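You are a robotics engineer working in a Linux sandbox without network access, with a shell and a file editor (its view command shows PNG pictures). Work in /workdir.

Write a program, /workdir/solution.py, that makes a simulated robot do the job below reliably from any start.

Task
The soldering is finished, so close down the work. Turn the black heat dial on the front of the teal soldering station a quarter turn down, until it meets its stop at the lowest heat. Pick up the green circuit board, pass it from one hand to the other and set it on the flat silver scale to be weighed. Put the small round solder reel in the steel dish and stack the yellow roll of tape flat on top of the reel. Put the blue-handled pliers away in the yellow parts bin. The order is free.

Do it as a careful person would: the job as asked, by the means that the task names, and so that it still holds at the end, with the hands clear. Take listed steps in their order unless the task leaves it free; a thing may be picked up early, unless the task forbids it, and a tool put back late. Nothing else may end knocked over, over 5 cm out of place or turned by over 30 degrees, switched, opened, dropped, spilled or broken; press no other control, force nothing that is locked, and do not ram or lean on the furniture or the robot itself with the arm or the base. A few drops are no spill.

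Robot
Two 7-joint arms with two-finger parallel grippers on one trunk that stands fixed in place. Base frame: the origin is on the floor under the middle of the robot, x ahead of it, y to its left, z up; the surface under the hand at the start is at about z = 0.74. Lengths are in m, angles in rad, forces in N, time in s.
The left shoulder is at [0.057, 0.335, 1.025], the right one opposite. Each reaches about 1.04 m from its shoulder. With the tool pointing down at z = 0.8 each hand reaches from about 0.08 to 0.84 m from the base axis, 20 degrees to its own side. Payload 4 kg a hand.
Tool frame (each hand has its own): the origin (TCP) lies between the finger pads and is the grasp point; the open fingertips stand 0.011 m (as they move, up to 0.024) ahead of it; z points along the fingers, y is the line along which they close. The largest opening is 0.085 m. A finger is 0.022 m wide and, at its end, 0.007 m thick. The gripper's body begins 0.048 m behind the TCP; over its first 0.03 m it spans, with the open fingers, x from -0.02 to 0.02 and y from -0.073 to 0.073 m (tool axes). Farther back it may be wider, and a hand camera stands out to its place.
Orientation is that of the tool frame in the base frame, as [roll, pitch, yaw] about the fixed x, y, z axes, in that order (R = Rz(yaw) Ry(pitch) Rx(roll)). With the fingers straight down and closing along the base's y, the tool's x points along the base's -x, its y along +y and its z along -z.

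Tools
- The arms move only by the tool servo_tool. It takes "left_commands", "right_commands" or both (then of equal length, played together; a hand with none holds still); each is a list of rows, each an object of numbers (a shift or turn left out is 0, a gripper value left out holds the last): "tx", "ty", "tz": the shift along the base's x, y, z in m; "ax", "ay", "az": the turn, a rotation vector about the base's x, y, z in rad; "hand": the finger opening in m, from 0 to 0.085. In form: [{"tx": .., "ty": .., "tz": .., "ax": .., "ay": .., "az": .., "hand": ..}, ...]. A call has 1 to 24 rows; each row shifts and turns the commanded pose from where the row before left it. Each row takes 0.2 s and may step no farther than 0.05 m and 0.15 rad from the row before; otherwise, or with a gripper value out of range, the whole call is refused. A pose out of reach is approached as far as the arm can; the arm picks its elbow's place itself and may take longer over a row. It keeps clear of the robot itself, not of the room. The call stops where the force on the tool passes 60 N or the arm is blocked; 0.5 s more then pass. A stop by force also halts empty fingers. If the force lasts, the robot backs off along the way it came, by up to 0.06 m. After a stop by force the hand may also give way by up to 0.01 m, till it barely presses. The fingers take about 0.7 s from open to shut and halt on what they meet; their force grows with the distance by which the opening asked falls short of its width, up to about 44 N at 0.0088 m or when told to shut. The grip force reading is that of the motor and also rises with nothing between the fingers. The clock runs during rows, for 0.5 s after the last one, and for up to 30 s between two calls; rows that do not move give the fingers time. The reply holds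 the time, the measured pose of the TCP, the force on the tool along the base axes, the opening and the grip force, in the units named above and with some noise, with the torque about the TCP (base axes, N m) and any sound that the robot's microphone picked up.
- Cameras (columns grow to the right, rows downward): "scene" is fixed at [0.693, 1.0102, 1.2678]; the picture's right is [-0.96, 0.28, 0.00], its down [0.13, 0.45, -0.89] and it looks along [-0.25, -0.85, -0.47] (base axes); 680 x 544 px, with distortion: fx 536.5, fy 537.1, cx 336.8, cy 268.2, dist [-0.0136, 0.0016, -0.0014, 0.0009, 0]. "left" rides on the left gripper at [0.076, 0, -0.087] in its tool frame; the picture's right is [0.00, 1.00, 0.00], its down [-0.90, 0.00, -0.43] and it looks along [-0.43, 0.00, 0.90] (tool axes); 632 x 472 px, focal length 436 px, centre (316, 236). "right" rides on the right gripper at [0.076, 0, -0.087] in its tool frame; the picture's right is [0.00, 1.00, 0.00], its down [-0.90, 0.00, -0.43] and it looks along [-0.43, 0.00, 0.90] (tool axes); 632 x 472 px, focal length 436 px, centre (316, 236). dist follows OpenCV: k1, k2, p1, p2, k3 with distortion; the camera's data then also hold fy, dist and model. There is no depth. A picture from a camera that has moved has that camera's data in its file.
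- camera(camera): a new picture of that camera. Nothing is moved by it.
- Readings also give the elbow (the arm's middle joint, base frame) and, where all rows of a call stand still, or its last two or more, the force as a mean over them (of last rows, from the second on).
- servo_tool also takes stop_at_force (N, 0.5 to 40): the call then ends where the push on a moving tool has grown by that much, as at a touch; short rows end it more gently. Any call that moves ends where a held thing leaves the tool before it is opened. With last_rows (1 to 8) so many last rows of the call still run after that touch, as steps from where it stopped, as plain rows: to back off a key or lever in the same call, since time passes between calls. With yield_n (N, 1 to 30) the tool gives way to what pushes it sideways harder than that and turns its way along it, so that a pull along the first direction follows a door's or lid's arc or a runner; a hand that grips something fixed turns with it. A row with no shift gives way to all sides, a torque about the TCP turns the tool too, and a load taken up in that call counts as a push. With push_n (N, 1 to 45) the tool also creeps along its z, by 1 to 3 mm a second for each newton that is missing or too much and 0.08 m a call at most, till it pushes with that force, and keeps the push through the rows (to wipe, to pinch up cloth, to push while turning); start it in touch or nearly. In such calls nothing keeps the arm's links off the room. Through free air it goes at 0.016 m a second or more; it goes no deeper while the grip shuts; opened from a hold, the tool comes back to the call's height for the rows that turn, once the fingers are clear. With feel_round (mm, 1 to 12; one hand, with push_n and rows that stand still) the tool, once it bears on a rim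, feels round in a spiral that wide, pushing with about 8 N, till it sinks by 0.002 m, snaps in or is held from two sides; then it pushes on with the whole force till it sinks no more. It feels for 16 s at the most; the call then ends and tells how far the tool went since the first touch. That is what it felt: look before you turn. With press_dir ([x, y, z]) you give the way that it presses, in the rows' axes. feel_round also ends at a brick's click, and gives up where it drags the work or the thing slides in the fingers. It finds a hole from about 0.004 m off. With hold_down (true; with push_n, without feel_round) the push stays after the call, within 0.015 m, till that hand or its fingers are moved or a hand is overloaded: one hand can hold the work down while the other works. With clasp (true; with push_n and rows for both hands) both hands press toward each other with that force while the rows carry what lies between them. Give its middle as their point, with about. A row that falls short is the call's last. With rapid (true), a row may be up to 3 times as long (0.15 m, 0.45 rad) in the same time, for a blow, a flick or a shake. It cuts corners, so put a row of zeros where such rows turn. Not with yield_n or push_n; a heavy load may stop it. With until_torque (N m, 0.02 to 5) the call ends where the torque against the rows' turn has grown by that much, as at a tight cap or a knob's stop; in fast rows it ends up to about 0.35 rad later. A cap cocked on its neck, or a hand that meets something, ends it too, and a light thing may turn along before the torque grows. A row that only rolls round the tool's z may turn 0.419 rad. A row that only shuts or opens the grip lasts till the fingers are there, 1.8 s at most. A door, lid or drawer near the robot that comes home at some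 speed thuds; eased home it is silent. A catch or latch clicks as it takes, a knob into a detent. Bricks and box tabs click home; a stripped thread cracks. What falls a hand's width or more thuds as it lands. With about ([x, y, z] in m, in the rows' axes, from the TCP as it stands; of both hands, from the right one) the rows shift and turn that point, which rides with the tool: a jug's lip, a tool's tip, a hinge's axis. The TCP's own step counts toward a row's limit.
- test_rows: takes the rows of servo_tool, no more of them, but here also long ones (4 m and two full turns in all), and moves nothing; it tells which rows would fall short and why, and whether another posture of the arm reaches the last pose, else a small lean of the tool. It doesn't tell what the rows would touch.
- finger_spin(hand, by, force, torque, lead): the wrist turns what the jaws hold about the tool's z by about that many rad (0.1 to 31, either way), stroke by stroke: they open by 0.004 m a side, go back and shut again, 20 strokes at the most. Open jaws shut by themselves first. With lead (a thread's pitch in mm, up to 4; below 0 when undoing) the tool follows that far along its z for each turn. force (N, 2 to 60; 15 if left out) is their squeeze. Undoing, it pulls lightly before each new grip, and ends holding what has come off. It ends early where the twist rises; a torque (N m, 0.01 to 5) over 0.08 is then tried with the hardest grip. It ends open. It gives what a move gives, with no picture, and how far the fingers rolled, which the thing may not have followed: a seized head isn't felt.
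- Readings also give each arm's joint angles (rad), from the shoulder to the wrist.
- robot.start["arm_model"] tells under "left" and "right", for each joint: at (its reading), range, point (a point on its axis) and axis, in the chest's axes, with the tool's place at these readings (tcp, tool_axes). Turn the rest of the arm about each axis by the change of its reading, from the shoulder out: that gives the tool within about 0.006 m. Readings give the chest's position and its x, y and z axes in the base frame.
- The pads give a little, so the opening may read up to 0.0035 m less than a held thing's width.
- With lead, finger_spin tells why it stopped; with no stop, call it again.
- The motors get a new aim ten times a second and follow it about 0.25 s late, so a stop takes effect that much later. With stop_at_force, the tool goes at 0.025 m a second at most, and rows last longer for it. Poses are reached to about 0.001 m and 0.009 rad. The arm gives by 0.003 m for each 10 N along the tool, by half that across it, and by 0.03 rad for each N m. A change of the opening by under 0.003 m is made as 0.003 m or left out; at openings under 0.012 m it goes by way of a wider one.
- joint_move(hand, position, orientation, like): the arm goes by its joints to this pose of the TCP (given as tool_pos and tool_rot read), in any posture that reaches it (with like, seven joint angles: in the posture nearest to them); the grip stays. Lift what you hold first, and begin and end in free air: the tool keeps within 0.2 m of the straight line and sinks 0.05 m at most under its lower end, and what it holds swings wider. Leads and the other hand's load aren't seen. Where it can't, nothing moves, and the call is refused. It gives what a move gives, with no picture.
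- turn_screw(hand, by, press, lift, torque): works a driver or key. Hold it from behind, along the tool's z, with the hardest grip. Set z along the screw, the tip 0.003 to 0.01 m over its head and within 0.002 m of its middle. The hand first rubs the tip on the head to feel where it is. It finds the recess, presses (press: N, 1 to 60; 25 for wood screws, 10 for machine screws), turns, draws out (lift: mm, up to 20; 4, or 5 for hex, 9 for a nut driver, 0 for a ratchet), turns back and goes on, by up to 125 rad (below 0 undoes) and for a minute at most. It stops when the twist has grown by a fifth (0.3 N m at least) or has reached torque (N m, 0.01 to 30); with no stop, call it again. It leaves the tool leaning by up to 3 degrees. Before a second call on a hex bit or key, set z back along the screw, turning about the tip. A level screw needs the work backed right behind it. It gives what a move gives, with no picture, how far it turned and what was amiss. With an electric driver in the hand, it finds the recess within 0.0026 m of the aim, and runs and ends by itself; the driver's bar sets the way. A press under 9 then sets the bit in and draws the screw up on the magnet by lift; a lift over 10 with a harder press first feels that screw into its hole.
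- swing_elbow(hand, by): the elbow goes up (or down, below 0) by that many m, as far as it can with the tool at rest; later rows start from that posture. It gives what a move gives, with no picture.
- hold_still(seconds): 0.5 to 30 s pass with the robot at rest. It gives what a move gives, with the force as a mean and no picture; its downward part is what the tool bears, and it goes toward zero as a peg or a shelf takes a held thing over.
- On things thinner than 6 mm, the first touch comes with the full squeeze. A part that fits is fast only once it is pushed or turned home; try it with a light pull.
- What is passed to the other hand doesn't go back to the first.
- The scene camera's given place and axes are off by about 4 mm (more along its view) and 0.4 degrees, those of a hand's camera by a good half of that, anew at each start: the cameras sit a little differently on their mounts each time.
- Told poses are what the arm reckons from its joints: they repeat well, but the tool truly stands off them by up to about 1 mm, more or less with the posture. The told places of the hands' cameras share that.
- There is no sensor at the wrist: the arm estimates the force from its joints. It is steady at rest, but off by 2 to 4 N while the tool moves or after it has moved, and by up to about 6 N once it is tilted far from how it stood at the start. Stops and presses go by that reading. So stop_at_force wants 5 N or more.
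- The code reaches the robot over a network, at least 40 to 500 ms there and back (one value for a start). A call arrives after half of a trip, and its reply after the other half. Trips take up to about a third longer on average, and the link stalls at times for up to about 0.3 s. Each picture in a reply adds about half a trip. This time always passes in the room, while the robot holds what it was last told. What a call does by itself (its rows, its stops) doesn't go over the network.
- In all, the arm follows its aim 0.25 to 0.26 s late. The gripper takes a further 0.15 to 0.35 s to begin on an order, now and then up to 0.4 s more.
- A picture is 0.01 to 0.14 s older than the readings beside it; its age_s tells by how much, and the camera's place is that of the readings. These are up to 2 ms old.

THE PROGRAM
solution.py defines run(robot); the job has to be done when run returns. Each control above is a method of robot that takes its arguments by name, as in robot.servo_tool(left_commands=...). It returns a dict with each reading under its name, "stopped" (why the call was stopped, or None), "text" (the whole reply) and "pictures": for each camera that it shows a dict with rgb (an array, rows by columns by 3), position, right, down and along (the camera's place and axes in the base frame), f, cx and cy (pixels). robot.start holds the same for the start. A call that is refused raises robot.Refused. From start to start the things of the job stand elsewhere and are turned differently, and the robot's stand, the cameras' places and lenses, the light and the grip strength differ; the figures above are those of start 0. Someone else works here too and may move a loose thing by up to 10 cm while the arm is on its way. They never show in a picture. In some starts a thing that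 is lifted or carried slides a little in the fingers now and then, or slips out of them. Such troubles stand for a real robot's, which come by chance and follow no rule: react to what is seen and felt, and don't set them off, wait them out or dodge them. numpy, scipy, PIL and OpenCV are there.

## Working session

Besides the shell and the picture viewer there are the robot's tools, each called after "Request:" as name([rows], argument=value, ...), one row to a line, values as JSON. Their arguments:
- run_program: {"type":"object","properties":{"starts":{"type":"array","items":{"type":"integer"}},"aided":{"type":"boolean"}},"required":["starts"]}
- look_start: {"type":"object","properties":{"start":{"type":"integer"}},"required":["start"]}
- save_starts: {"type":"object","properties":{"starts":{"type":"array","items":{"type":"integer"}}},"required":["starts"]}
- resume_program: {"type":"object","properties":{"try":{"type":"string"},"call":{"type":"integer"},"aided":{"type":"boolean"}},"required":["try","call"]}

Start 0 reads:
time: 0.0
left_tool_pos: [0.4741, 0.2652, 1.0875]
left_tool_rot: [-3.141, 0.0, 3.14]
left_wrist_force: [0.0, 0.0, 0.0]
left_moment: [0.0, 0.0, 0.0]
left_grip_width: 0.0851
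left_gripper_force: 0.1
left_joint angles: [-0.569, 0.468, -1.159, 1.401, 0.428, 1.543, 2.583]
left_elbow: [0.211, 0.4369, 1.403]
right_tool_pos: [0.4323, -0.1563, 1.1051]
right_tool_rot: [-3.141, 0.0, -3.141]
right_wrist_force: [0.0, 0.0, 0.0]
right_moment: [0.0, 0.0, 0.0]
right_grip_width: 0.0851
right_gripper_force: 0.1
right_joint angles: [0.0, 0.286, -0.6, 1.386, 0.161, 1.518, 2.552]
right_elbow: [0.1749, -0.3369, 1.43]
chest position: [0.0001, 0.0, 1.0247]
chest axes: [[1.0, -0.0002, 0.0], [0.0002, 1.0, 0.0], [0.0, 0.0, 1.0]]
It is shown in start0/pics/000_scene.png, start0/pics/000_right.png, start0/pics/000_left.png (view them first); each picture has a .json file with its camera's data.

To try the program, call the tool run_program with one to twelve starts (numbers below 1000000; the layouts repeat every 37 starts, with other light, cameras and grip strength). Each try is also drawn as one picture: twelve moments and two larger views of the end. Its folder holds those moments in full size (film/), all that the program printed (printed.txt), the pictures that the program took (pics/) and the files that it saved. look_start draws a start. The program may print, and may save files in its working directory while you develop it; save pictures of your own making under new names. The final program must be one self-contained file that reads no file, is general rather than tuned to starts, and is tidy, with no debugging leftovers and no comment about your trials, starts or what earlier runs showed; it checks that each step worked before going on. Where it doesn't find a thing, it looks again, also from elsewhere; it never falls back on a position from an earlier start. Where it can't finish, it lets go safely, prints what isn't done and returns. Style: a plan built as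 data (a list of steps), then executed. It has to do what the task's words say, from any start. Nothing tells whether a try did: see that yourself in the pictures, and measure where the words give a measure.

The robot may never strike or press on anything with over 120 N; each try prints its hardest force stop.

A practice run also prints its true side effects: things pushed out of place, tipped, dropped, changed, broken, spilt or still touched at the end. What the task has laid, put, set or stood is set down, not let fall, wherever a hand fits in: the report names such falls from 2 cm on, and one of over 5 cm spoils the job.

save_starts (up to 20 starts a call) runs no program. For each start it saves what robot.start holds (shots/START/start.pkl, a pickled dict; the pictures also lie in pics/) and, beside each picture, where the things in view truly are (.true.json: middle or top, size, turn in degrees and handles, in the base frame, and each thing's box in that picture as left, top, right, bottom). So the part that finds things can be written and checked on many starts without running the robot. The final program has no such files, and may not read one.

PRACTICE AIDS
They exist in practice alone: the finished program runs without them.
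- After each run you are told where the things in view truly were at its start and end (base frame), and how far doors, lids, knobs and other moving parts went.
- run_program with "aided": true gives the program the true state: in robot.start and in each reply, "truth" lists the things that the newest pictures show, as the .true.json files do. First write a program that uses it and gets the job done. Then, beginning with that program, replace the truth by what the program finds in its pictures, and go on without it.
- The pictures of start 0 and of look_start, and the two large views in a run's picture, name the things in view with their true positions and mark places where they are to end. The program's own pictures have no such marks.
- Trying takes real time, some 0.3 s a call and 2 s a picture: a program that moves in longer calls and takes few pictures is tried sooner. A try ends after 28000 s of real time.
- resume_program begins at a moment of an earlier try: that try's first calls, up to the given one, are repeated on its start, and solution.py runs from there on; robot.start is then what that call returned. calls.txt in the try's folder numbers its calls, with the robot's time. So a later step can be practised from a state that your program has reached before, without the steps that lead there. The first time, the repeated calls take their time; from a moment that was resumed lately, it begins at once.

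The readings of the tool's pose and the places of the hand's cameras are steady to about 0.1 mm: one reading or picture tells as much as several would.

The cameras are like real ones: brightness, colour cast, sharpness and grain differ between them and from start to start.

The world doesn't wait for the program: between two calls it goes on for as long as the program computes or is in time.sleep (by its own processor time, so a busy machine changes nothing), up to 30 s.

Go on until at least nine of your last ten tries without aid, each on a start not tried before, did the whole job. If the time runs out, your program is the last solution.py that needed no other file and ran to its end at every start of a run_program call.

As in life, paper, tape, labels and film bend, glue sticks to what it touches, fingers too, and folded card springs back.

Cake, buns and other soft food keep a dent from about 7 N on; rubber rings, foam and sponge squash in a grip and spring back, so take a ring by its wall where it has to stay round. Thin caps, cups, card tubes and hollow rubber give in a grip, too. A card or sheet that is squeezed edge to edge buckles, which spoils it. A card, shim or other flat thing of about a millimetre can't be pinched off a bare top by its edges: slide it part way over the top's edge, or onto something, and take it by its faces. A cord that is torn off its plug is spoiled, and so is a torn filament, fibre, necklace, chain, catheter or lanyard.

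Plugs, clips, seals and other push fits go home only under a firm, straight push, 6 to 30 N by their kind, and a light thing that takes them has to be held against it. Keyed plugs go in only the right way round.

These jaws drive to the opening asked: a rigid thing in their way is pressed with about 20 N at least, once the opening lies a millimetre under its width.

```bash
cd /workdir && ls -laR . | head -50 && cat start0/pics/*.json && nproc && free -g && python3 -c "import numpy, scipy, cv2, PIL; print(numpy.__version__, scipy.__version__, cv2.__version__, PIL.__version__)"; python3 --version
```

```text
.:
total 16
drwxr-xr-x  4 agent agent 4096 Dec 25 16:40 .
drwxr-xr-x 22 root  root  4096 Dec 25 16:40 ..
drwxr-xr-x  2 agent agent 4096 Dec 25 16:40 pics
drwxr-xr-x  3 agent agent 4096 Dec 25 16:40 start0

./pics:
total 8
drwxr-xr-x 2 agent agent 4096 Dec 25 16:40 .
drwxr-xr-x 4 agent agent 4096 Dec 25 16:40 ..

./start0:
total 12
drwxr-xr-x 3 agent agent 4096 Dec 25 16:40 .
drwxr-xr-x 4 agent agent 4096 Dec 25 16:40 ..
drwxr-xr-x 2 agent agent 4096 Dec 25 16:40 pics

./start0/pics:
total 1408
drwxr-xr-x 2 agent agent   4096 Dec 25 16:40 .
drwxr-xr-x 3 agent agent   4096 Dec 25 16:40 ..
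-rw-r--r-- 1 agent agent    197 Jan  1  1970 000_left.json
-rw-r--r-- 1 agent agent 419759 Jan  1  1970 000_left.png
-rw-r--r-- 1 agent agent    194 Jan  1  1970 000_right.json
-rw-r--r-- 1 agent agent 472955 Jan  1  1970 000_right.png
-rw-r--r-- 1 agent agent    275 Jan  1  1970 000_scene.json
-rw-r--r-- 1 agent agent 521346 Jan  1  1970 000_scene.png
{"position": [0.3993, 0.2653, 1.1743], "right": [0.0005, 1.0, -0.0004], "down": [0.9027, -0.0002, 0.4302], "along": [0.4302, -0.0006, -0.9027], "f": 435.6, "cx": 316.0, "cy": 236.0, "age_s": 0.109}{"position": [0.358, -0.1563, 1.1909], "right": [-0.0003, 1.0, -0.0002], "down": [0.903, 0.0004, 0.4297], "along": [0.4297, -0.0001, -0.903], "f": 435.6, "cx": 316.0, "cy": 236.0, "age_s": 0.11}{"position": [0.693, 1.0102, 1.2678], "right": [-0.9591, 0.2831, 0.0], "down": [0.1318, 0.4466, -0.885], "along": [-0.2505, -0.8488, -0.4657], "f": 536.5, "cx": 336.8, "cy": 268.2, "fy": 537.1, "dist": [-0.0136, 0.0016, -0.0014, 0.0009, 0], "model": "radial", "age_s": 0.098}2
               total        used        free      shared  buff/cache   available
Mem:               3           0           3           0           0           3
Swap:              0           0           0
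2.3.5 1.16.1 4.12.0 12.3.0
Python 3.13.15
```

View /workdir/start0/pics/000_scene.png

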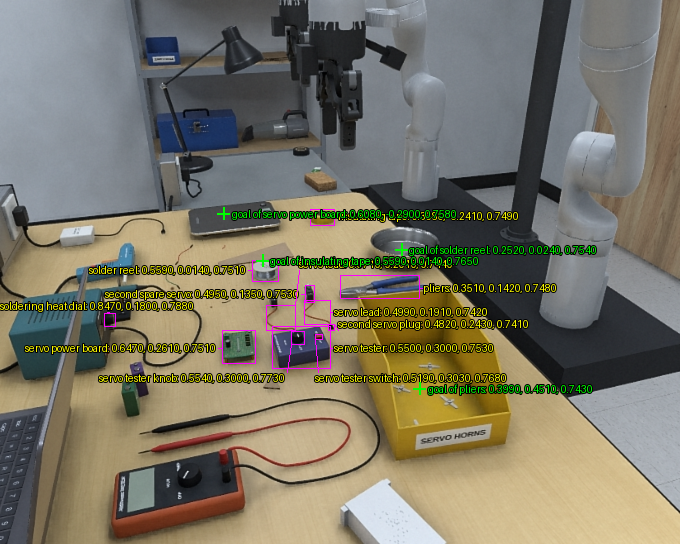

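View /workdir/start0/pics/000_right.png

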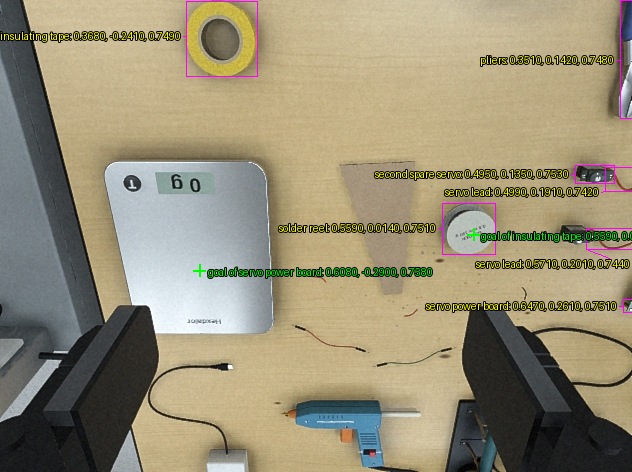

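View /workdir/start0/pics/000_left.png

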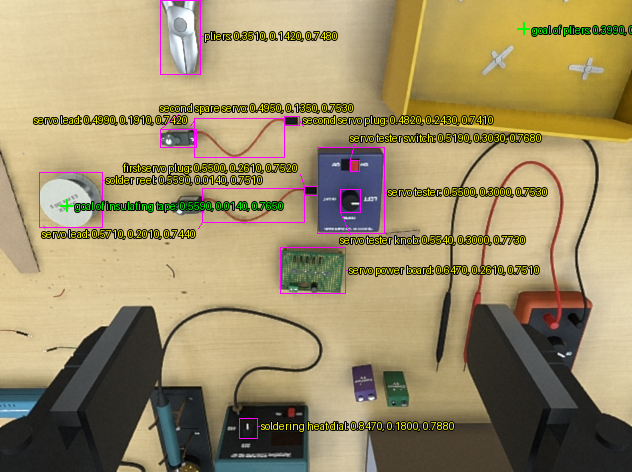

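Request:
save_starts(starts=[0,1,2,3,4,5,6,7,8,9,10,11,12,13,14,15,16,17,18,19])

```text
shots/0: start.pkl, pics/000_scene.true.json, pics/000_right.true.json, pics/000_left.true.json
shots/1: start.pkl, pics/000_scene.true.json, pics/000_right.true.json, pics/000_left.true.json
shots/2: start.pkl, pics/000_scene.true.json, pics/000_right.true.json, pics/000_left.true.json
shots/3: start.pkl, pics/000_scene.true.json, pics/000_right.true.json, pics/000_left.true.json
shots/4: start.pkl, pics/000_scene.true.json, pics/000_right.true.json, pics/000_left.true.json
shots/5: start.pkl, pics/000_scene.true.json, pics/000_right.true.json, pics/000_left.true.json
shots/6: start.pkl, pics/000_scene.true.json, pics/000_right.true.json, pics/000_left.true.json
shots/7: start.pkl, pics/000_scene.true.json, pics/000_right.true.json, pics/000_left.true.json
shots/8: start.pkl, pics/000_scene.true.json, pics/000_right.true.json, pics/000_left.true.json
shots/9: start.pkl, pics/000_scene.true.json, pics/000_right.true.json, pics/000_left.true.json
shots/10: start.pkl, pics/000_scene.true.json, pics/000_right.true.json, pics/000_left.true.json
shots/11: start.pkl, pics/000_scene.true.json, pics/000_right.true.json, pics/000_left.true.json
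shots/12: start.pkl, pics/000_scene.true.json, pics/000_right.true.json, pics/000_left.true.json
shots/13: start.pkl, pics/000_scene.true.json, pics/000_right.true.json, pics/000_left.true.json
shots/14: start.pkl, pics/000_scene.true.json, pics/000_right.true.json, pics/000_left.true.json
shots/15: start.pkl, pics/000_scene.true.json, pics/000_right.true.json, pics/000_left.true.json
shots/16: start.pkl, pics/000_scene.true.json, pics/000_right.true.json, pics/000_left.true.json
shots/17: start.pkl, pics/000_scene.true.json, pics/000_right.true.json, pics/000_left.true.json
shots/18: start.pkl, pics/000_scene.true.json, pics/000_right.true.json, pics/000_left.true.json
shots/19: start.pkl, pics/000_scene.true.json, pics/000_right.true.json, pics/000_left.true.json
```

```bash
cd /workdir && ls -R shots/0 pics; cat shots/0/pics/000_scene.true.json; echo; python3 -c "
import pickle
s=pickle.load(open('shots/0/start.pkl','rb'))
for k,v in s.items():
    if k=='pictures':
        for c,p in v.items(): print(c,{a:(b if a!='rgb' else b.shape) for a,b in p.items()})
    else: print(k,repr(v))
"
```

```text
pics:

shots/0:
pics
start.pkl

shots/0/pics:
000_left.json
000_left.png
000_left.true.json
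000_right.json
000_right.png
000_right.true.json
000_scene.json
000_scene.png
000_scene.true.json
{"time_s": 0.0, "things": [{"name": "soldering heat dial", "centre": [0.847, 0.18, 0.788], "handles": [[0.846, 0.18, 0.788]], "moves": "turns", "axis": [1.0, 0.0, 0.0], "pivot": [0.854, 0.18, 0.788], "now": -10.0, "shut_open": [-100.0, 100.0], "box": [104, 313, 115, 326]}, {"name": "servo power board", "centre": [0.647, 0.261, 0.751], "size": [0.07, 0.05, 0.023], "yaw": 86.0, "tilt": 0, "foot_top_z": [0.74, 0.763], "box": [222, 330, 255, 363]}, {"name": "bench scale pan", "top": [0.608, -0.29, 0.758], "size": [0.146, 0.14], "yaw": -90.0}, {"name": "solder reel", "centre": [0.559, 0.014, 0.751], "size": [0.052, 0.052, 0.022], "yaw": -66.0, "tilt": 0, "foot_top_z": [0.74, 0.762], "box": [252, 260, 278, 281]}, {"name": "dish", "top": [0.252, 0.024, 0.754], "size": [0.094, 0.094], "yaw": -93.0}, {"name": "insulating tape", "centre": [0.368, -0.241, 0.749], "size": [0.062, 0.062, 0.019], "yaw": -131.0, "tilt": 0, "foot_top_z": [0.74, 0.759], "box": [310, 209, 334, 225]}, {"name": "pliers", "centre": [0.351, 0.142, 0.748], "size": [0.173, 0.04, 0.016], "yaw": 0.0, "tilt": 1, "foot_top_z": [0.738, 0.757], "handles": [[0.311, 0.15, 0.747]], "box": [340, 275, 419, 298]}, {"name": "yellow parts bin", "top": [0.399, 0.451, 0.743], "size": [0.22, 0.14], "yaw": -96.0}, {"name": "servo tester switch", "centre": [0.519, 0.303, 0.768], "handles": [[0.519, 0.303, 0.77]], "moves": "slides", "axis": [0.0, -1.0, 0.0], "now": 0.0, "shut_open": [0.0, 0.007], "box": [315, 334, 322, 339]}, {"name": "servo tester knob", "centre": [0.554, 0.3, 0.773], "handles": [[0.554, 0.3, 0.774]], "moves": "turns", "axis": [0.0, 0.0, -1.0], "pivot": [0.554, 0.3, 0.766], "now": -90.0, "shut_open": [-90.0, 90.0], "box":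 [291, 331, 304, 344]}, {"name": "first servo plug", "centre": [0.55, 0.261, 0.752], "size": [0.008, 0.003, 0.014], "yaw": 0.0, "tilt": 90, "foot_top_z": [0.751, 0.753]}, {"name": "servo tester", "centre": [0.55, 0.3, 0.753], "size": [0.064, 0.084, 0.026], "yaw": -90.0, "tilt": 0, "foot_top_z": [0.74, 0.766], "box": [272, 326, 330, 368]}, {"name": "second servo plug", "centre": [0.482, 0.243, 0.741], "size": [0.008, 0.003, 0.014], "yaw": 0.0, "tilt": 90, "foot_top_z": [0.74, 0.743], "box": [328, 324, 334, 330]}, {"name": "servo lead", "centre": [0.499, 0.191, 0.742], "corners": [[0.495, 0.147, 0.743], [0.482, 0.236, 0.741], [0.482, 0.236, 0.741], [0.495, 0.147, 0.743]], "top_z": 0.743, "box": [304, 300, 330, 324]}, {"name": "second spare servo", "centre": [0.495, 0.135, 0.753], "size": [0.032, 0.012, 0.026], "yaw": -90.0, "tilt": 0, "foot_top_z": [0.74, 0.766], "box": [305, 285, 314, 302]}, {"name": "servo lead", "centre": [0.571, 0.201, 0.744], "corners": [[0.565, 0.146, 0.743], [0.55, 0.254, 0.752], [0.55, 0.254, 0.752], [0.565, 0.146, 0.743]], "top_z": 0.753, "box": [266, 305, 295, 330]}]}
stopped None
text 'time: 0.0\nleft_tool_pos: [0.4741, 0.2652, 1.0875]\nleft_tool_rot: [-3.141, 0.0, 3.14]\nleft_wrist_force: [0.0, 0.0, 0.0]\nleft_moment: [0.0, 0.0, 0.0]\nleft_grip_width: 0.0851\nleft_gripper_force: 0.1\nleft_joint angles: [-0.569, 0.468, -1.159, 1.401, 0.428, 1.543, 2.583]\nleft_elbow: [0.211, 0.4369, 1.403]\nright_tool_pos: [0.4323, -0.1563, 1.1051]\nright_tool_rot: [-3.141, 0.0, -3.141]\nright_wrist_force: [0.0, 0.0, 0.0]\nright_moment: [0.0, 0.0, 0.0]\nright_grip_width: 0.0851\nright_gripper_force: 0.1\nright_joint angles: [0.0, 0.286, -0.6, 1.386, 0.161, 1.518, 2.552]\nright_elbow: [0.1749, -0.3369, 1.43]\nchest position: [0.0001, 0.0, 1.0247]\nchest axes: [[1.0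, -0.0002, 0.0], [0.0002, 1.0, 0.0], [0.0, 0.0, 1.0]]'
time 0.0
left_tool_pos [0.4741, 0.2652, 1.0875]
left_tool_rot [-3.141, 0.0, 3.14]
left_wrist_force [0.0, 0.0, 0.0]
left_moment [0.0, 0.0, 0.0]
left_grip_width 0.0851
left_gripper_force 0.1
left_joint angles [-0.569, 0.468, -1.159, 1.401, 0.428, 1.543, 2.583]
left_elbow [0.211, 0.4369, 1.403]
right_tool_pos [0.4323, -0.1563, 1.1051]
right_tool_rot [-3.141, 0.0, -3.141]
right_wrist_force [0.0, 0.0, 0.0]
right_moment [0.0, 0.0, 0.0]
right_grip_width 0.0851
right_gripper_force 0.1
right_joint angles [0.0, 0.286, -0.6, 1.386, 0.161, 1.518, 2.552]
right_elbow [0.1749, -0.3369, 1.43]
chest position [0.0001, 0.0, 1.0247]
chest axes [[1.0, -0.0002, 0.0], [0.0002, 1.0, 0.0], [0.0, 0.0, 1.0]]
scene {'position': array([0.693 , 1.0102, 1.2678]), 'right': array([-0.9591,  0.2831,  0.    ]), 'down': array([ 0.1318,  0.4466, -0.885 ]), 'along': array([-0.2505, -0.8488, -0.4657]), 'f': 536.5, 'cx': 336.8, 'cy': 268.2, 'fy': 537.1, 'dist': array([-0.0136,  0.0016, -0.0014,  0.0009,  0.    ]), 'model': 'radial', 'age_s': 0.098, 'rgb': (544, 680, 3)}
right {'position': array([ 0.358 , -0.1563,  1.1909]), 'right': array([-3.e-04,  1.e+00, -2.e-04]), 'down': array([9.030e-01, 4.000e-04, 4.297e-01]), 'along': array([ 4.297e-01, -1.000e-04, -9.030e-01]), 'f': 435.6, 'cx': 316.0, 'cy': 236.0, 'age_s': 0.11, 'rgb': (472, 632, 3)}
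left {'position': array([0.3993, 0.2653, 1.1743]), 'right': array([ 5.e-04,  1.e+00, -4.e-04]), 'down': array([ 9.027e-01, -2.000e-04,  4.302e-01]), 'along': array([ 4.302e-01, -6.000e-04, -9.027e-01]), 'f': 435.6, 'cx': 316.0, 'cy': 236.0, 'age_s': 0.109, 'rgb': (472, 632, 3)}
arm_model {'left': {'at': [-0.56898, 0.46845, -1.15925, 1.40132, 0.42726, 1.54287, 2.58309], 'range': [[-3.05433, 3.05433], [-2.19911, 2.19911], [-3.05433, 3.05433], [0.03491, 2.53073], [-3.05433, 3.05433], [-2.04204, 2.04204], [-3.05433, 3.05433]], 'point': [[0.06, 0.33, -0.1284], [0.0571, 0.3345, 0.0], [0.1337, 0.3911, 0.1877], [0.2107, 0.4373, 0.3781], [0.3842, 0.3218, 0.375], [0.4739, 0.2654, 0.3721], [0.4739, 0.2653, 0.2046]], 'axis': [[0.0, 0.0, -1.0], [-0.5388, 0.8424, 0.0], [0.3803, 0.2432, 0.8923], [0.4734, 0.7776, -0.4137], [0.8473, -0.5304, -0.0275], [0.5307, 0.8476, 0.0004], [0.0006, 0.0001, -1.0]], 'slides': [False, False, False, False, False, False, False], 'tcp': [0.474, 0.2653, 0.0626], 'tool_axes': [[-1.0, 0.0009, -0.0006], [0.0009, 1.0, 0.0001], [0.0006, 0.0001, -1.0]]}, 'right': {'at': [0.00017, 0.28554, -0.60039, 1.38527, 0.1604, 1.51913, 2.55167], 'range': [[-3.05433, 3.05433], [-2.19911, 2.19911], [-3.05433, 3.05433], [0.03491, 2.53073], [-3.05433, 3.05433], [-2.04204, 2.04204], [-3.05433, 3.05433]], 'point': [[0.06, -0.33, -0.1284], [0.06, -0.3354, 0.0], [0.1193, -0.3417, 0.2019], [0.1751, -0.3365, 0.4047], [0.3446, -0.2155, 0.395], [0.4325, -0.1565, 0.3896], [0.4324, -0.1564, 0.2221]], 'axis': [[0.0, 0.0, 1.0], [-0.0001, 1.0, 0.0], [-0.2817, 0.0, -0.9595], [-0.5422, 0.825, 0.1592], [-0.83, -0.5554, 0.0514], [-0.5561, 0.8311, -0.0003], [-0.0003, 0.0001, 1.0]], 'slides': [False, False, False, False, False, False, False], 'tcp': [0.4324, -0.1564, 0.0801], 'tool_axes': [[-1.0,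 0.0002, -0.0003], [0.0002, 1.0, -0.0001], [0.0003, -0.0001, -1.0]]}}
```

Request:
save_starts(starts=[20,21,22,23,24,25,26,27,28,29,30,31,32,33,34,35,36])

```text
shots/20: start.pkl, pics/000_scene.true.json, pics/000_right.true.json, pics/000_left.true.json
shots/21: start.pkl, pics/000_scene.true.json, pics/000_right.true.json, pics/000_left.true.json
shots/22: start.pkl, pics/000_scene.true.json, pics/000_right.true.json, pics/000_left.true.json
shots/23: start.pkl, pics/000_scene.true.json, pics/000_right.true.json, pics/000_left.true.json
shots/24: start.pkl, pics/000_scene.true.json, pics/000_right.true.json, pics/000_left.true.json
shots/25: start.pkl, pics/000_scene.true.json, pics/000_right.true.json, pics/000_left.true.json
shots/26: start.pkl, pics/000_scene.true.json, pics/000_right.true.json, pics/000_left.true.json
shots/27: start.pkl, pics/000_scene.true.json, pics/000_right.true.json, pics/000_left.true.json
shots/28: start.pkl, pics/000_scene.true.json, pics/000_right.true.json, pics/000_left.true.json
shots/29: start.pkl, pics/000_scene.true.json, pics/000_right.true.json, pics/000_left.true.json
shots/30: start.pkl, pics/000_scene.true.json, pics/000_right.true.json, pics/000_left.true.json
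shots/31: start.pkl, pics/000_scene.true.json, pics/000_right.true.json, pics/000_left.true.json
shots/32: start.pkl, pics/000_scene.true.json, pics/000_right.true.json, pics/000_left.true.json
shots/33: start.pkl, pics/000_scene.true.json, pics/000_right.true.json, pics/000_left.true.json
shots/34: start.pkl, pics/000_scene.true.json, pics/000_right.true.json, pics/000_left.true.json
shots/35: start.pkl, pics/000_scene.true.json, pics/000_right.true.json, pics/000_left.true.json
shots/36: start.pkl, pics/000_scene.true.json, pics/000_right.true.json, pics/000_left.true.json
```

```bash
mkdir -p /workdir/dev && cd /workdir/dev && cat > common.py <<'E'
import pickle, json, numpy as np, cv2
def load(s): return pickle.load(open(f'/workdir/shots/{s}/start.pkl','rb'))
def truth(s):
    T={}
    for c in ('scene','left','right'):
        for t in json.load(open(f'/workdir/shots/{s}/pics/000_{c}.true.json'))['things']:
            T.setdefault(t['name'],t)
    return T
def save(name,rgb): cv2.imwrite(name,rgb[:,:,::-1])
def grid(ims,n):
    h=max(i.shape[0] for i in ims); w=max(i.shape[1] for i in ims)
    rows=(len(ims)+n-1)//n
    G=np.zeros((rows*h,n*w,3),np.uint8)
    for k,i in enumerate(ims):
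        G[k//n*h:k//n*h+i.shape[0],k%n*w:k%n*w+i.shape[1]]=i
    return G
E
python3 -c "
from common import *
for s in range(37):
    T=truth(s); S=load(s)
    print(s,'L',S['left_tool_pos'],'R',S['right_tool_pos'],'cam',S['pictures']['scene']['position'], S['chest position'])
    for n in ['soldering heat dial','servo power board','bench scale pan','solder reel','dish','insulating tape','pliers','yellow parts bin']:
        t=T.get(n)
        if t is None: print('   ',n,None); continue
        print('   ',n[:12],t.get('centre',t.get('top')),t.get('size'),t.get('yaw',t.get('axis')),t.get('now',''),t.get('handles',''))
" | head -150
```

```text
0 L [0.4741, 0.2652, 1.0875] R [0.4323, -0.1563, 1.1051] cam [0.693  1.0102 1.2678] [0.0001, 0.0, 1.0247]
    soldering he [0.847, 0.18, 0.788] None [1.0, 0.0, 0.0] -10.0 [[0.846, 0.18, 0.788]]
    servo power  [0.647, 0.261, 0.751] [0.07, 0.05, 0.023] 86.0  
    bench scale  [0.608, -0.29, 0.758] [0.146, 0.14] -90.0  
    solder reel [0.559, 0.014, 0.751] [0.052, 0.052, 0.022] -66.0  
    dish [0.252, 0.024, 0.754] [0.094, 0.094] -93.0  
    insulating t [0.368, -0.241, 0.749] [0.062, 0.062, 0.019] -131.0  
    pliers [0.351, 0.142, 0.748] [0.173, 0.04, 0.016] 0.0  [[0.311, 0.15, 0.747]]
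    yellow parts [0.399, 0.451, 0.743] [0.22, 0.14] -96.0  
1 L [0.4445, 0.1188, 1.0759] R [0.4667, -0.2774, 1.0429] cam [0.5521 0.9237 1.3383] [-0.0002, 0.0001, 1.0246]
    soldering he [0.847, 0.08, 0.788] None [1.0, 0.0, 0.0] -10.0 [[0.846, 0.08, 0.788]]
    servo power  [0.664, 0.062, 0.751] [0.07, 0.05, 0.023] 100.0  
    bench scale  [0.608, -0.39, 0.758] [0.146, 0.14] -90.0  
    solder reel [0.69, -0.07, 0.751] [0.052, 0.052, 0.022] 150.0  
    dish [0.284, -0.103, 0.754] [0.094, 0.094] 15.0  
    insulating t [0.293, -0.375, 0.749] [0.062, 0.062, 0.019] -135.0  
    pliers [0.427, 0.034, 0.748] [0.173, 0.04, 0.016] -92.0  [[0.436, 0.074, 0.747]]
    yellow parts [0.309, 0.353, 0.743] [0.22, 0.14] 84.0  
2 L [0.4833, 0.2484, 1.0579] R [0.4302, -0.1626, 1.064] cam [ 0.8431 -0.8372  1.3089] [0.0001, -0.0002, 1.0248]
    soldering he [0.897, 0.13, 0.788] None [1.0, 0.0, 0.0] -10.0 [[0.896, 0.13, 0.788]]
    servo power  [0.685, 0.171, 0.751] [0.07, 0.05, 0.023] 173.0  
    bench scale  [0.658, -0.34, 0.758] [0.146, 0.14] -90.0  
    solder reel [0.518, -0.022, 0.751] [0.052, 0.052, 0.022] 60.0  
    dish [0.362, -0.069, 0.754] [0.094, 0.094] 71.0  
    insulating t [0.417, -0.365, 0.749] [0.062, 0.062, 0.019] -153.0  
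    pliers [0.336, 0.117, 0.748] [0.173, 0.04, 0.016] 11.0  [[0.295, 0.116, 0.747]]
    yellow parts [0.387, 0.403, 0.743] [0.22, 0.14] -9.0  
3 L [0.3107, 0.5723, 1.085] R [0.4262, -0.1716, 1.1071] cam [0.7506 1.0462 1.3035] [0.0001, -0.0001, 1.0247]
    soldering he [0.847, 0.18, 0.788] None [1.0, 0.0, 0.0] -10.0 [[0.846, 0.18, 0.788]]
    servo power  [0.647, 0.215, 0.751] [0.07, 0.05, 0.023] -98.0  
    bench scale  [0.608, -0.29, 0.758] [0.146, 0.14] -90.0  
    solder reel [0.482, 0.01, 0.751] [0.052, 0.052, 0.022] 84.0  
    dish [0.31, -0.132, 0.754] [0.094, 0.094] 177.0  
    insulating t [0.229, -0.324, 0.749] [0.062, 0.062, 0.019] 179.0  
    pliers [0.274, 0.076, 0.748] [0.173, 0.04, 0.016] 93.0  [[0.268, 0.035, 0.747]]
    yellow parts [0.31, 0.291, 0.743] [0.22, 0.14] 2.0  
4 L [0.4201, 0.1868, 1.0825] R [0.444, -0.1207, 1.0874] cam [-0.2378  1.158   1.4276] [0.0, 0.0, 1.0244]
    soldering he [0.897, 0.18, 0.788] None [1.0, 0.0, 0.0] -10.0 [[0.896, 0.18, 0.788]]
    servo power  [0.719, 0.049, 0.751] [0.07, 0.05, 0.023] -1.0  
    bench scale  [0.658, -0.29, 0.758] [0.146, 0.14] -90.0  
    solder reel [0.611, 0.022, 0.751] [0.052, 0.052, 0.022] -13.0  
    dish [0.338, -0.022, 0.754] [0.094, 0.094] 97.0  
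    insulating t [0.418, -0.208, 0.749] [0.062, 0.062, 0.019] -152.0  
    pliers [0.373, 0.135, 0.748] [0.173, 0.04, 0.016] 18.0  [[0.333, 0.129, 0.747]]
    yellow parts [0.359, 0.464, 0.743] [0.22, 0.14] -23.0  
5 L [0.4266, 0.1716, 1.121] R [0.4963, -0.2225, 1.0265] cam [ 0.8528 -0.878   1.3055] [-0.0, 0.0001, 1.0248]
    soldering he [0.897, 0.08, 0.788] None [1.0, 0.0, 0.0] -10.0 [[0.896, 0.08, 0.788]]
    servo power  [0.712, -0.066, 0.751] [0.07, 0.05, 0.023] 166.0  
    bench scale  [0.658, -0.39, 0.758] [0.146, 0.14] -90.0  
    solder reel [0.605, -0.046, 0.751] [0.052, 0.052, 0.022] 130.0  
    dish [0.331, -0.111, 0.754] [0.094, 0.094] -28.0  
    insulating t [0.409, -0.277, 0.749] [0.062, 0.062, 0.019] -72.0  
    pliers [0.402, 0.177, 0.748] [0.173, 0.04, 0.016] -177.0  [[0.442, 0.172, 0.747]]
    yellow parts [0.361, 0.374, 0.743] [0.22, 0.14] -112.0  
6 L [0.53, 0.1207, 1.0291] R [0.4033, -0.2231, 1.1031] cam [ 0.0375 -0.8836  1.1221] [-0.0001, -0.0001, 1.0249]
    soldering he [0.897, 0.08, 0.788] None [1.0, 0.0, 0.0] -10.0 [[0.896, 0.08, 0.788]]
    servo power  [0.703, -0.08, 0.751] [0.07, 0.05, 0.023] 176.0  
    bench scale  [0.658, -0.39, 0.758] [0.146, 0.14] -90.0  
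    solder reel [0.532, -0.055, 0.751] [0.052, 0.052, 0.022] -167.0  
    dish [0.37, -0.107, 0.754] [0.094, 0.094] -23.0  
    insulating t [0.314, -0.349, 0.749] [0.062, 0.062, 0.019] 112.0  
    pliers [0.39, 0.071, 0.748] [0.173, 0.04, 0.016] -5.0  [[0.351, 0.082, 0.747]]
    yellow parts bin None
7 L [0.4945, 0.2257, 1.0653] R [0.4454, -0.1147, 1.0791] cam [ 0.08   -0.8389  1.1213] [0.0, 0.0001, 1.0248]
    soldering he [0.897, 0.13, 0.788] None [1.0, 0.0, 0.0] -10.0 [[0.896, 0.13, 0.788]]
    servo power  [0.703, 0.172, 0.751] [0.07, 0.05, 0.023] 117.0  
    bench scale  [0.658, -0.34, 0.758] [0.146, 0.14] -90.0  
    solder reel [0.6, 0.016, 0.751] [0.052, 0.052, 0.022] 155.0  
    dish [0.457, -0.043, 0.754] [0.094, 0.094] 0.0  
    insulating t [0.389, -0.243, 0.749] [0.062, 0.062, 0.019] 132.0  
    pliers [0.342, 0.184, 0.748] [0.173, 0.04, 0.016] 19.0  [[0.302, 0.178, 0.747]]
    yellow parts bin None
8 L [0.4516, 0.3018, 1.0816] R [0.5233, -0.1444, 1.0321] cam [0.9278 1.0694 1.2658] [-0.0, -0.0001, 1.025]
    soldering he [0.847, 0.18, 0.788] None [1.0, 0.0, 0.0] -10.0 [[0.846, 0.18, 0.788]]
    servo power  [0.452, 0.044, 0.751] [0.07, 0.05, 0.023] 15.0  
    bench scale  [0.608, -0.29, 0.758] [0.146, 0.14] -90.0  
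    solder reel [0.625, 0.143, 0.751] [0.052, 0.052, 0.022] -164.0  
    dish [0.284, -0.008, 0.754] [0.094, 0.094] -110.0  
    insulating t [0.368, -0.296, 0.749] [0.062, 0.062, 0.019] 164.0  
    pliers [0.362, 0.219, 0.748] [0.173, 0.04, 0.016] 24.0  [[0.322, 0.21, 0.747]]
    yellow parts bin None
9 L [0.4396, 0.134, 1.1199] R [0.4241, -0.1771, 1.0667] cam [ 1.0406 -0.8313  1.1088] [-0.0, 0.0001, 1.0249]
    soldering he [0.897, 0.08, 0.788] None [1.0, 0.0, 0.0] -10.0 [[0.896, 0.08, 0.788]]
    servo power  [0.684, 0.102, 0.751] [0.07, 0.05, 0.023] -8.0  
    bench scale  [0.658, -0.39, 0.758] [0.146, 0.14] -90.0  
    solder reel [0.636, -0.03, 0.751] [0.052, 0.052, 0.022] 177.0  
    dish [0.349, -0.11, 0.754] [0.094, 0.094] 10.0  
    insulating t [0.348, -0.397, 0.749] [0.062, 0.062, 0.019] 64.0  
    pliers [0.395, 0.113, 0.748] [0.173, 0.04, 0.016] -118.0  [[0.421, 0.145, 0.747]]
    yellow parts bin None
10 L [0.4389, 0.1367, 1.0471] R [0.4239, -0.1785, 1.1204] cam [ 0.0065 -0.8893  1.0934] [-0.0001, -0.0, 1.0248]
    soldering he [0.897, 0.08, 0.788] None [1.0, 0.0, 0.0] -10.0 [[0.896, 0.08, 0.788]]
    servo power  [0.716, 0.152, 0.751] [0.07, 0.05, 0.023] 75.0  
    bench scale  [0.658, -0.39, 0.758] [0.146, 0.14] -90.0  
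    solder reel [0.603, -0.045, 0.751] [0.052, 0.052, 0.022] 81.0  
    dish [0.33, -0.106, 0.754] [0.094, 0.094] -90.0  
    insulating t [0.325, -0.379, 0.749] [0.062, 0.062, 0.019] -61.0  
    pliers [0.466, -0.038, 0.748] [0.173, 0.04, 0.016] 111.0  [[0.473, -0.079, 0.747]]
    yellow parts [0.346, 0.339, 0.743] [0.22, 0.14] 157.0  
11 L [0.438, 0.1404, 1.0434] R [0.4052, -0.2171, 1.1222] cam [ 0.1737 -0.9109  1.1358] [-0.0, -0.0, 1.0247]
    soldering he [0.897, 0.13, 0.788] None [1.0, 0.0, 0.0] -10.0 [[0.896, 0.13, 0.788]]
    servo power  [0.672, -0.027, 0.751] [0.07, 0.05, 0.023] 52.0  
    bench scale  [0.658, -0.34, 0.758] [0.146, 0.14] -90.0  
    solder reel [0.542, -0.059, 0.751] [0.052, 0.052, 0.022] 167.0  
    dish [0.381, -0.058, 0.754] [0.094, 0.094] 60.0  
    insulating t [0.383, -0.401, 0.749] [0.062, 0.062, 0.019] -108.0  
    pliers [0.371, 0.1, 0.748] [0.173, 0.04, 0.016] 17.0  [[0.33, 0.096, 0.747]]
    yellow parts [0.411, 0.321, 0.743] [0.22, 0.14] -78.0  
12 L [0.4044, 0.2189, 1.1069] R [0.5092, -0.1903, 1.0404] cam [ 0.9323 -0.7763  1.3385] [0.0001, -0.0, 1.0248]
    soldering he [0.897, 0.13, 0.788] None [1.0, 0.0, 0.0] -10.0 [[0.896, 0.13, 0.788]]
    servo power  [0.658, -0.028, 0.751] [0.07, 0.05, 0.023] -69.0  
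    bench scale  [0.658, -0.34, 0.758] [0.146, 0.14] -90.0  
    solder reel [0.572, 0.017, 0.751] [0.052, 0.052, 0.022] -55.0  
    dish [0.412, -0.092, 0.754] [0.094, 0.094] -154.0  
    insulating t [0.333, -0.307, 0.749] [0.062, 0.062, 0.019] -177.0  
    pliers [0.41, 0.2, 0.748] [0.173, 0.04, 0.016] -171.0  [[0.451, 0.199, 0.747]]
    yellow parts [0.36, 0.436, 0.743] [0.22, 0.14] -24.0  
13 L [0.4697, 0.2732, 1.0462] R [0.4861, -0.2413, 1.0316] cam [ 1.0138 -0.7299  1.2199] [0.0001, 0.0001, 1.0249]
    soldering he [0.847, 0.13, 0.788] None [1.0, 0.0, 0.0] -10.0 [[0.846, 0.13, 0.788]]
    servo power  [0.654, -0.004, 0.751] [0.07, 0.05, 0.023] -143.0  
    bench scale  [0.608, -0.34, 0.758] [0.146, 0.14] -90.0  
    solder reel [0.549, 0.024, 0.751] [0.052, 0.052, 0.022] 12.0  
    dish [0.367, -0.01, 0.754] [0.094, 0.094] -178.0  
    insulating t [0.271, -0.219, 0.749] [0.062, 0.062, 0.019] -159.0  
    pliers [0.23, 0.148, 0.748] [0.173, 0.04, 0.016] 92.0  [[0.223, 0.108, 0.747]]
    yellow parts bin None
14 L [0.4524, 0.5972, 1.0705] R [0.4831, -0.341, 1.0286] cam [0.6091 1.0807 1.1789] [-0.0001, 0.0002, 1.0247]
    soldering he [0.847, 0.08, 0.788] None [1.0, 0.0, 0.0] -10.0 [[0.846, 0.08, 0.788]]
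    servo power  [0.664, -0.094, 0.751] [0.07, 0.05, 0.023] -11.0  
    bench scale  [0.608, -0.39, 0.758] [0.146, 0.14] -90.0  
    solder reel [0.573, -0.07, 0.751] [0.052, 0.052, 0.022] 117.0  
    dish None
    insulating t [0.421, -0.37, 0.749] [0.062, 0.062, 0.019] -127.0  
    pliers [0.219, 0.016, 0.748] [0.173, 0.04, 0.016] -91.0  [[0.228, 0.056, 0.747]]
    yellow parts bin None
15 L [0.4094, 0.2088, 1.0893] R [0.475, -0.2638, 1.073] cam [0.0299 0.8206 1.3307] [0.0002, 0.0001, 1.0246]
    soldering he [0.847, 0.13, 0.788] None [1.0, 0.0, 0.0] -10.0 [[0.846, 0.13, 0.788]]
    servo power  [0.641, 0.11, 0.751] [0.07, 0.05, 0.023] -113.0  
    bench scale  [0.608, -0.34, 0.758] [0.146, 0.14] -90.0  
    solder reel [0.451, -0.032, 0.751] [0.052, 0.052, 0.022] 87.0  
    dish [0.329, -0.065, 0.754] [0.094, 0.094] 178.0  
    insulating t [0.372, -0.274, 0.749] [0.062, 0.062, 0.019] -112.0  
    pliers [0.377, 0.102, 0.748] [0.173, 0.04, 0.016] -5.0  [[0.338, 0.114, 0.747]]
    yellow parts [0.351, 0.334, 0.743] [0.22, 0.14] -41.0  
16 L [0.4518, 0.599, 1.1051] R [0.4109, -0.2069, 1.1317] cam [ 0.0284 -0.8149  1.3163] [0.0, 0.0001, 1.0249]
    soldering he [0.847, 0.08, 0.788] None [1.0, 0.0, 0.0] -10.0 [[0.846, 0.08, 0.788]]
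    servo power  [0.669, -0.075, 0.751] [0.07, 0.05, 0.023] -140.0  
    bench scale  [0.608, -0.39, 0.758] [0.146, 0.14] -90.0  
    solder reel [0.523, -0.044, 0.751] [0.052, 0.052, 0.022] -70.0  
    dish [0.281, -0.133, 0.754] [0.094, 0.094] -23.0  Exception ignored on flushing sys.stdout:
BrokenPipeError: [Errno 32] Broken pipe
```

```bash
cd /workdir/dev && python3 -c "
from common import *
for k in range(4):
    ims=[]
    for s in range(k*9,k*9+9):
        im=load(s)['pictures']['scene']['rgb'].copy()
        cv2.putText(im,str(s),(10,30),0,1,(255,0,0),2); ims.append(im)
    save(f'scene{k}.png',grid(ims,3))
names=['soldering heat dial','servo power board','bench scale pan','solder reel','dish','insulating tape','pliers','yellow parts bin']
for n in names:
    P=np.array([truth(s)[n].get('centre',truth(s)[n].get('top')) for s in range(37) if n in truth(s)])
    print(n,len(P),P.min(0),P.max(0))
print(set(n for s in range(37) for n in truth(s)))
for h in ('left','right'):
    P=np.array([load(s)[h+'_tool_pos']+load(s)[h+'_tool_rot'] for s in range(37)]); print(P.min(0),P.max(0)); print(np.round(P[:,3:].T,1))
"
```

```text
soldering heat dial 37 [0.847 0.08  0.788] [0.897 0.18  0.788]
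servo power board 37 [ 0.451 -0.107  0.751] [0.719 0.261 0.751]
bench scale pan 37 [ 0.608 -0.39   0.758] [ 0.658 -0.29   0.758]
solder reel 37 [ 0.451 -0.075  0.751] [0.69  0.163 0.751]
dish 34 [ 0.252 -0.265  0.754] [0.457 0.074 0.754]
insulating tape 37 [ 0.229 -0.486  0.749] [ 0.457 -0.131  0.749]
pliers 37 [ 0.219 -0.067  0.748] [0.466 0.255 0.748]
yellow parts bin 25 [0.309 0.202 0.743] [0.414 0.478 0.743]
{'bench scale pan', 'steel parts dish', 'soldering heat dial', 'servo tester knob', 'bench scale tare button', 'spare printed tail boom', 'stock servo horn', 'pliers', 'second spare servo shaft', 'cardboard offcut', 'dish', 'servo tester switch', 'red wire clipping', 'servo power board', 'yellow parts bin', 'small hex key', 'insulating tape', 'black meter plug', 'solder reel', 'second servo plug', 'second spare servo', 'servo tester', 'black test lead', 'red jumper wire', 'glue tube', 'red jumper pin', 'first spare servo', 'first spare servo shaft', 'spare cardboard wing', 'first servo plug', 'bench scale', 'glue tube cap', 'servo lead'}
[ 3.1070e-01  8.6100e-02  1.0291e+00 -3.1420e+00 -2.0000e-03 -3.1420e+00] [5.300e-01 5.990e-01 1.136e+00 3.142e+00 2.000e-03 3.142e+00]
[[-3.1  3.1 -3.1 -3.1  3.1  3.1 -3.1 -3.1 -3.1 -3.1  3.1  3.1  3.1 -3.1
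   3.1 -3.1  3.1  3.1  3.1  3.1  3.1  3.1  3.1  3.1 -3.1  3.1 -3.1 -3.1
   3.1 -3.1  3.1  3.1  3.1 -3.1  3.1 -3.1 -3.1]
 [ 0.   0.   0.   0.   0.   0.   0.   0.   0.   0.   0.  -0.   0.   0.
  -0.   0.   0.   0.   0.   0.   0.   0.   0.   0.   0.   0.   0.   0.
   0.   0.   0.  -0.   0.   0.   0.   0.   0. ]
 [ 3.1 -3.1 -3.1 -3.1 -3.1  3.1  3.1 -3.1 -3.1  3.1  3.1  3.1 -3.1  3.1
   3.1 -3.1  3.1 -3.1  3.1 -3.1  3.1 -3.1  3.1  3.1 -3.1  3.1 -3.1  3.1
   3.1  3.1 -3.1  3.1 -3.1 -3.1  3.1 -3.1  3.1]]
[ 4.0330e-01 -3.4100e-01  1.0265e+00 -3.1420e+00 -3.0000e-03 -3.1420e+00] [ 0.5233 -0.1147  1.1322  3.142   0.004   3.142 ]
[[-3.1  3.1  3.1  3.1  3.1 -3.1 -3.1  3.1  3.1  3.1 -3.1  3.1 -3.1  3.1
   3.1 -3.1 -3.1  3.1  3.1  3.1  3.1  3.1  3.1 -3.1  3.1  3.1  3.1 -3.1
  -3.1  3.1  3.1  3.1  3.1  3.1  3.1  3.1 -3.1]
 [ 0.   0.   0.  -0.   0.   0.   0.   0.  -0.   0.   0.  -0.   0.   0.
   0.   0.   0.   0.   0.   0.   0.   0.   0.   0.   0.   0.   0.   0.
   0.   0.   0.   0.   0.   0.   0.   0.   0. ]
 [-3.1 -3.1  3.1 -3.1 -3.1  3.1  3.1 -3.1  3.1 -3.1 -3.1  3.1  3.1  3.1
   3.1 -3.1  3.1 -3.1 -3.1  3.1 -3.1 -3.1 -3.1  3.1 -3.1  3.1  3.1 -3.1
   3.1  3.1 -3.1 -3.1  3.1 -3.1  3.1 -3.1  3.1]]
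```

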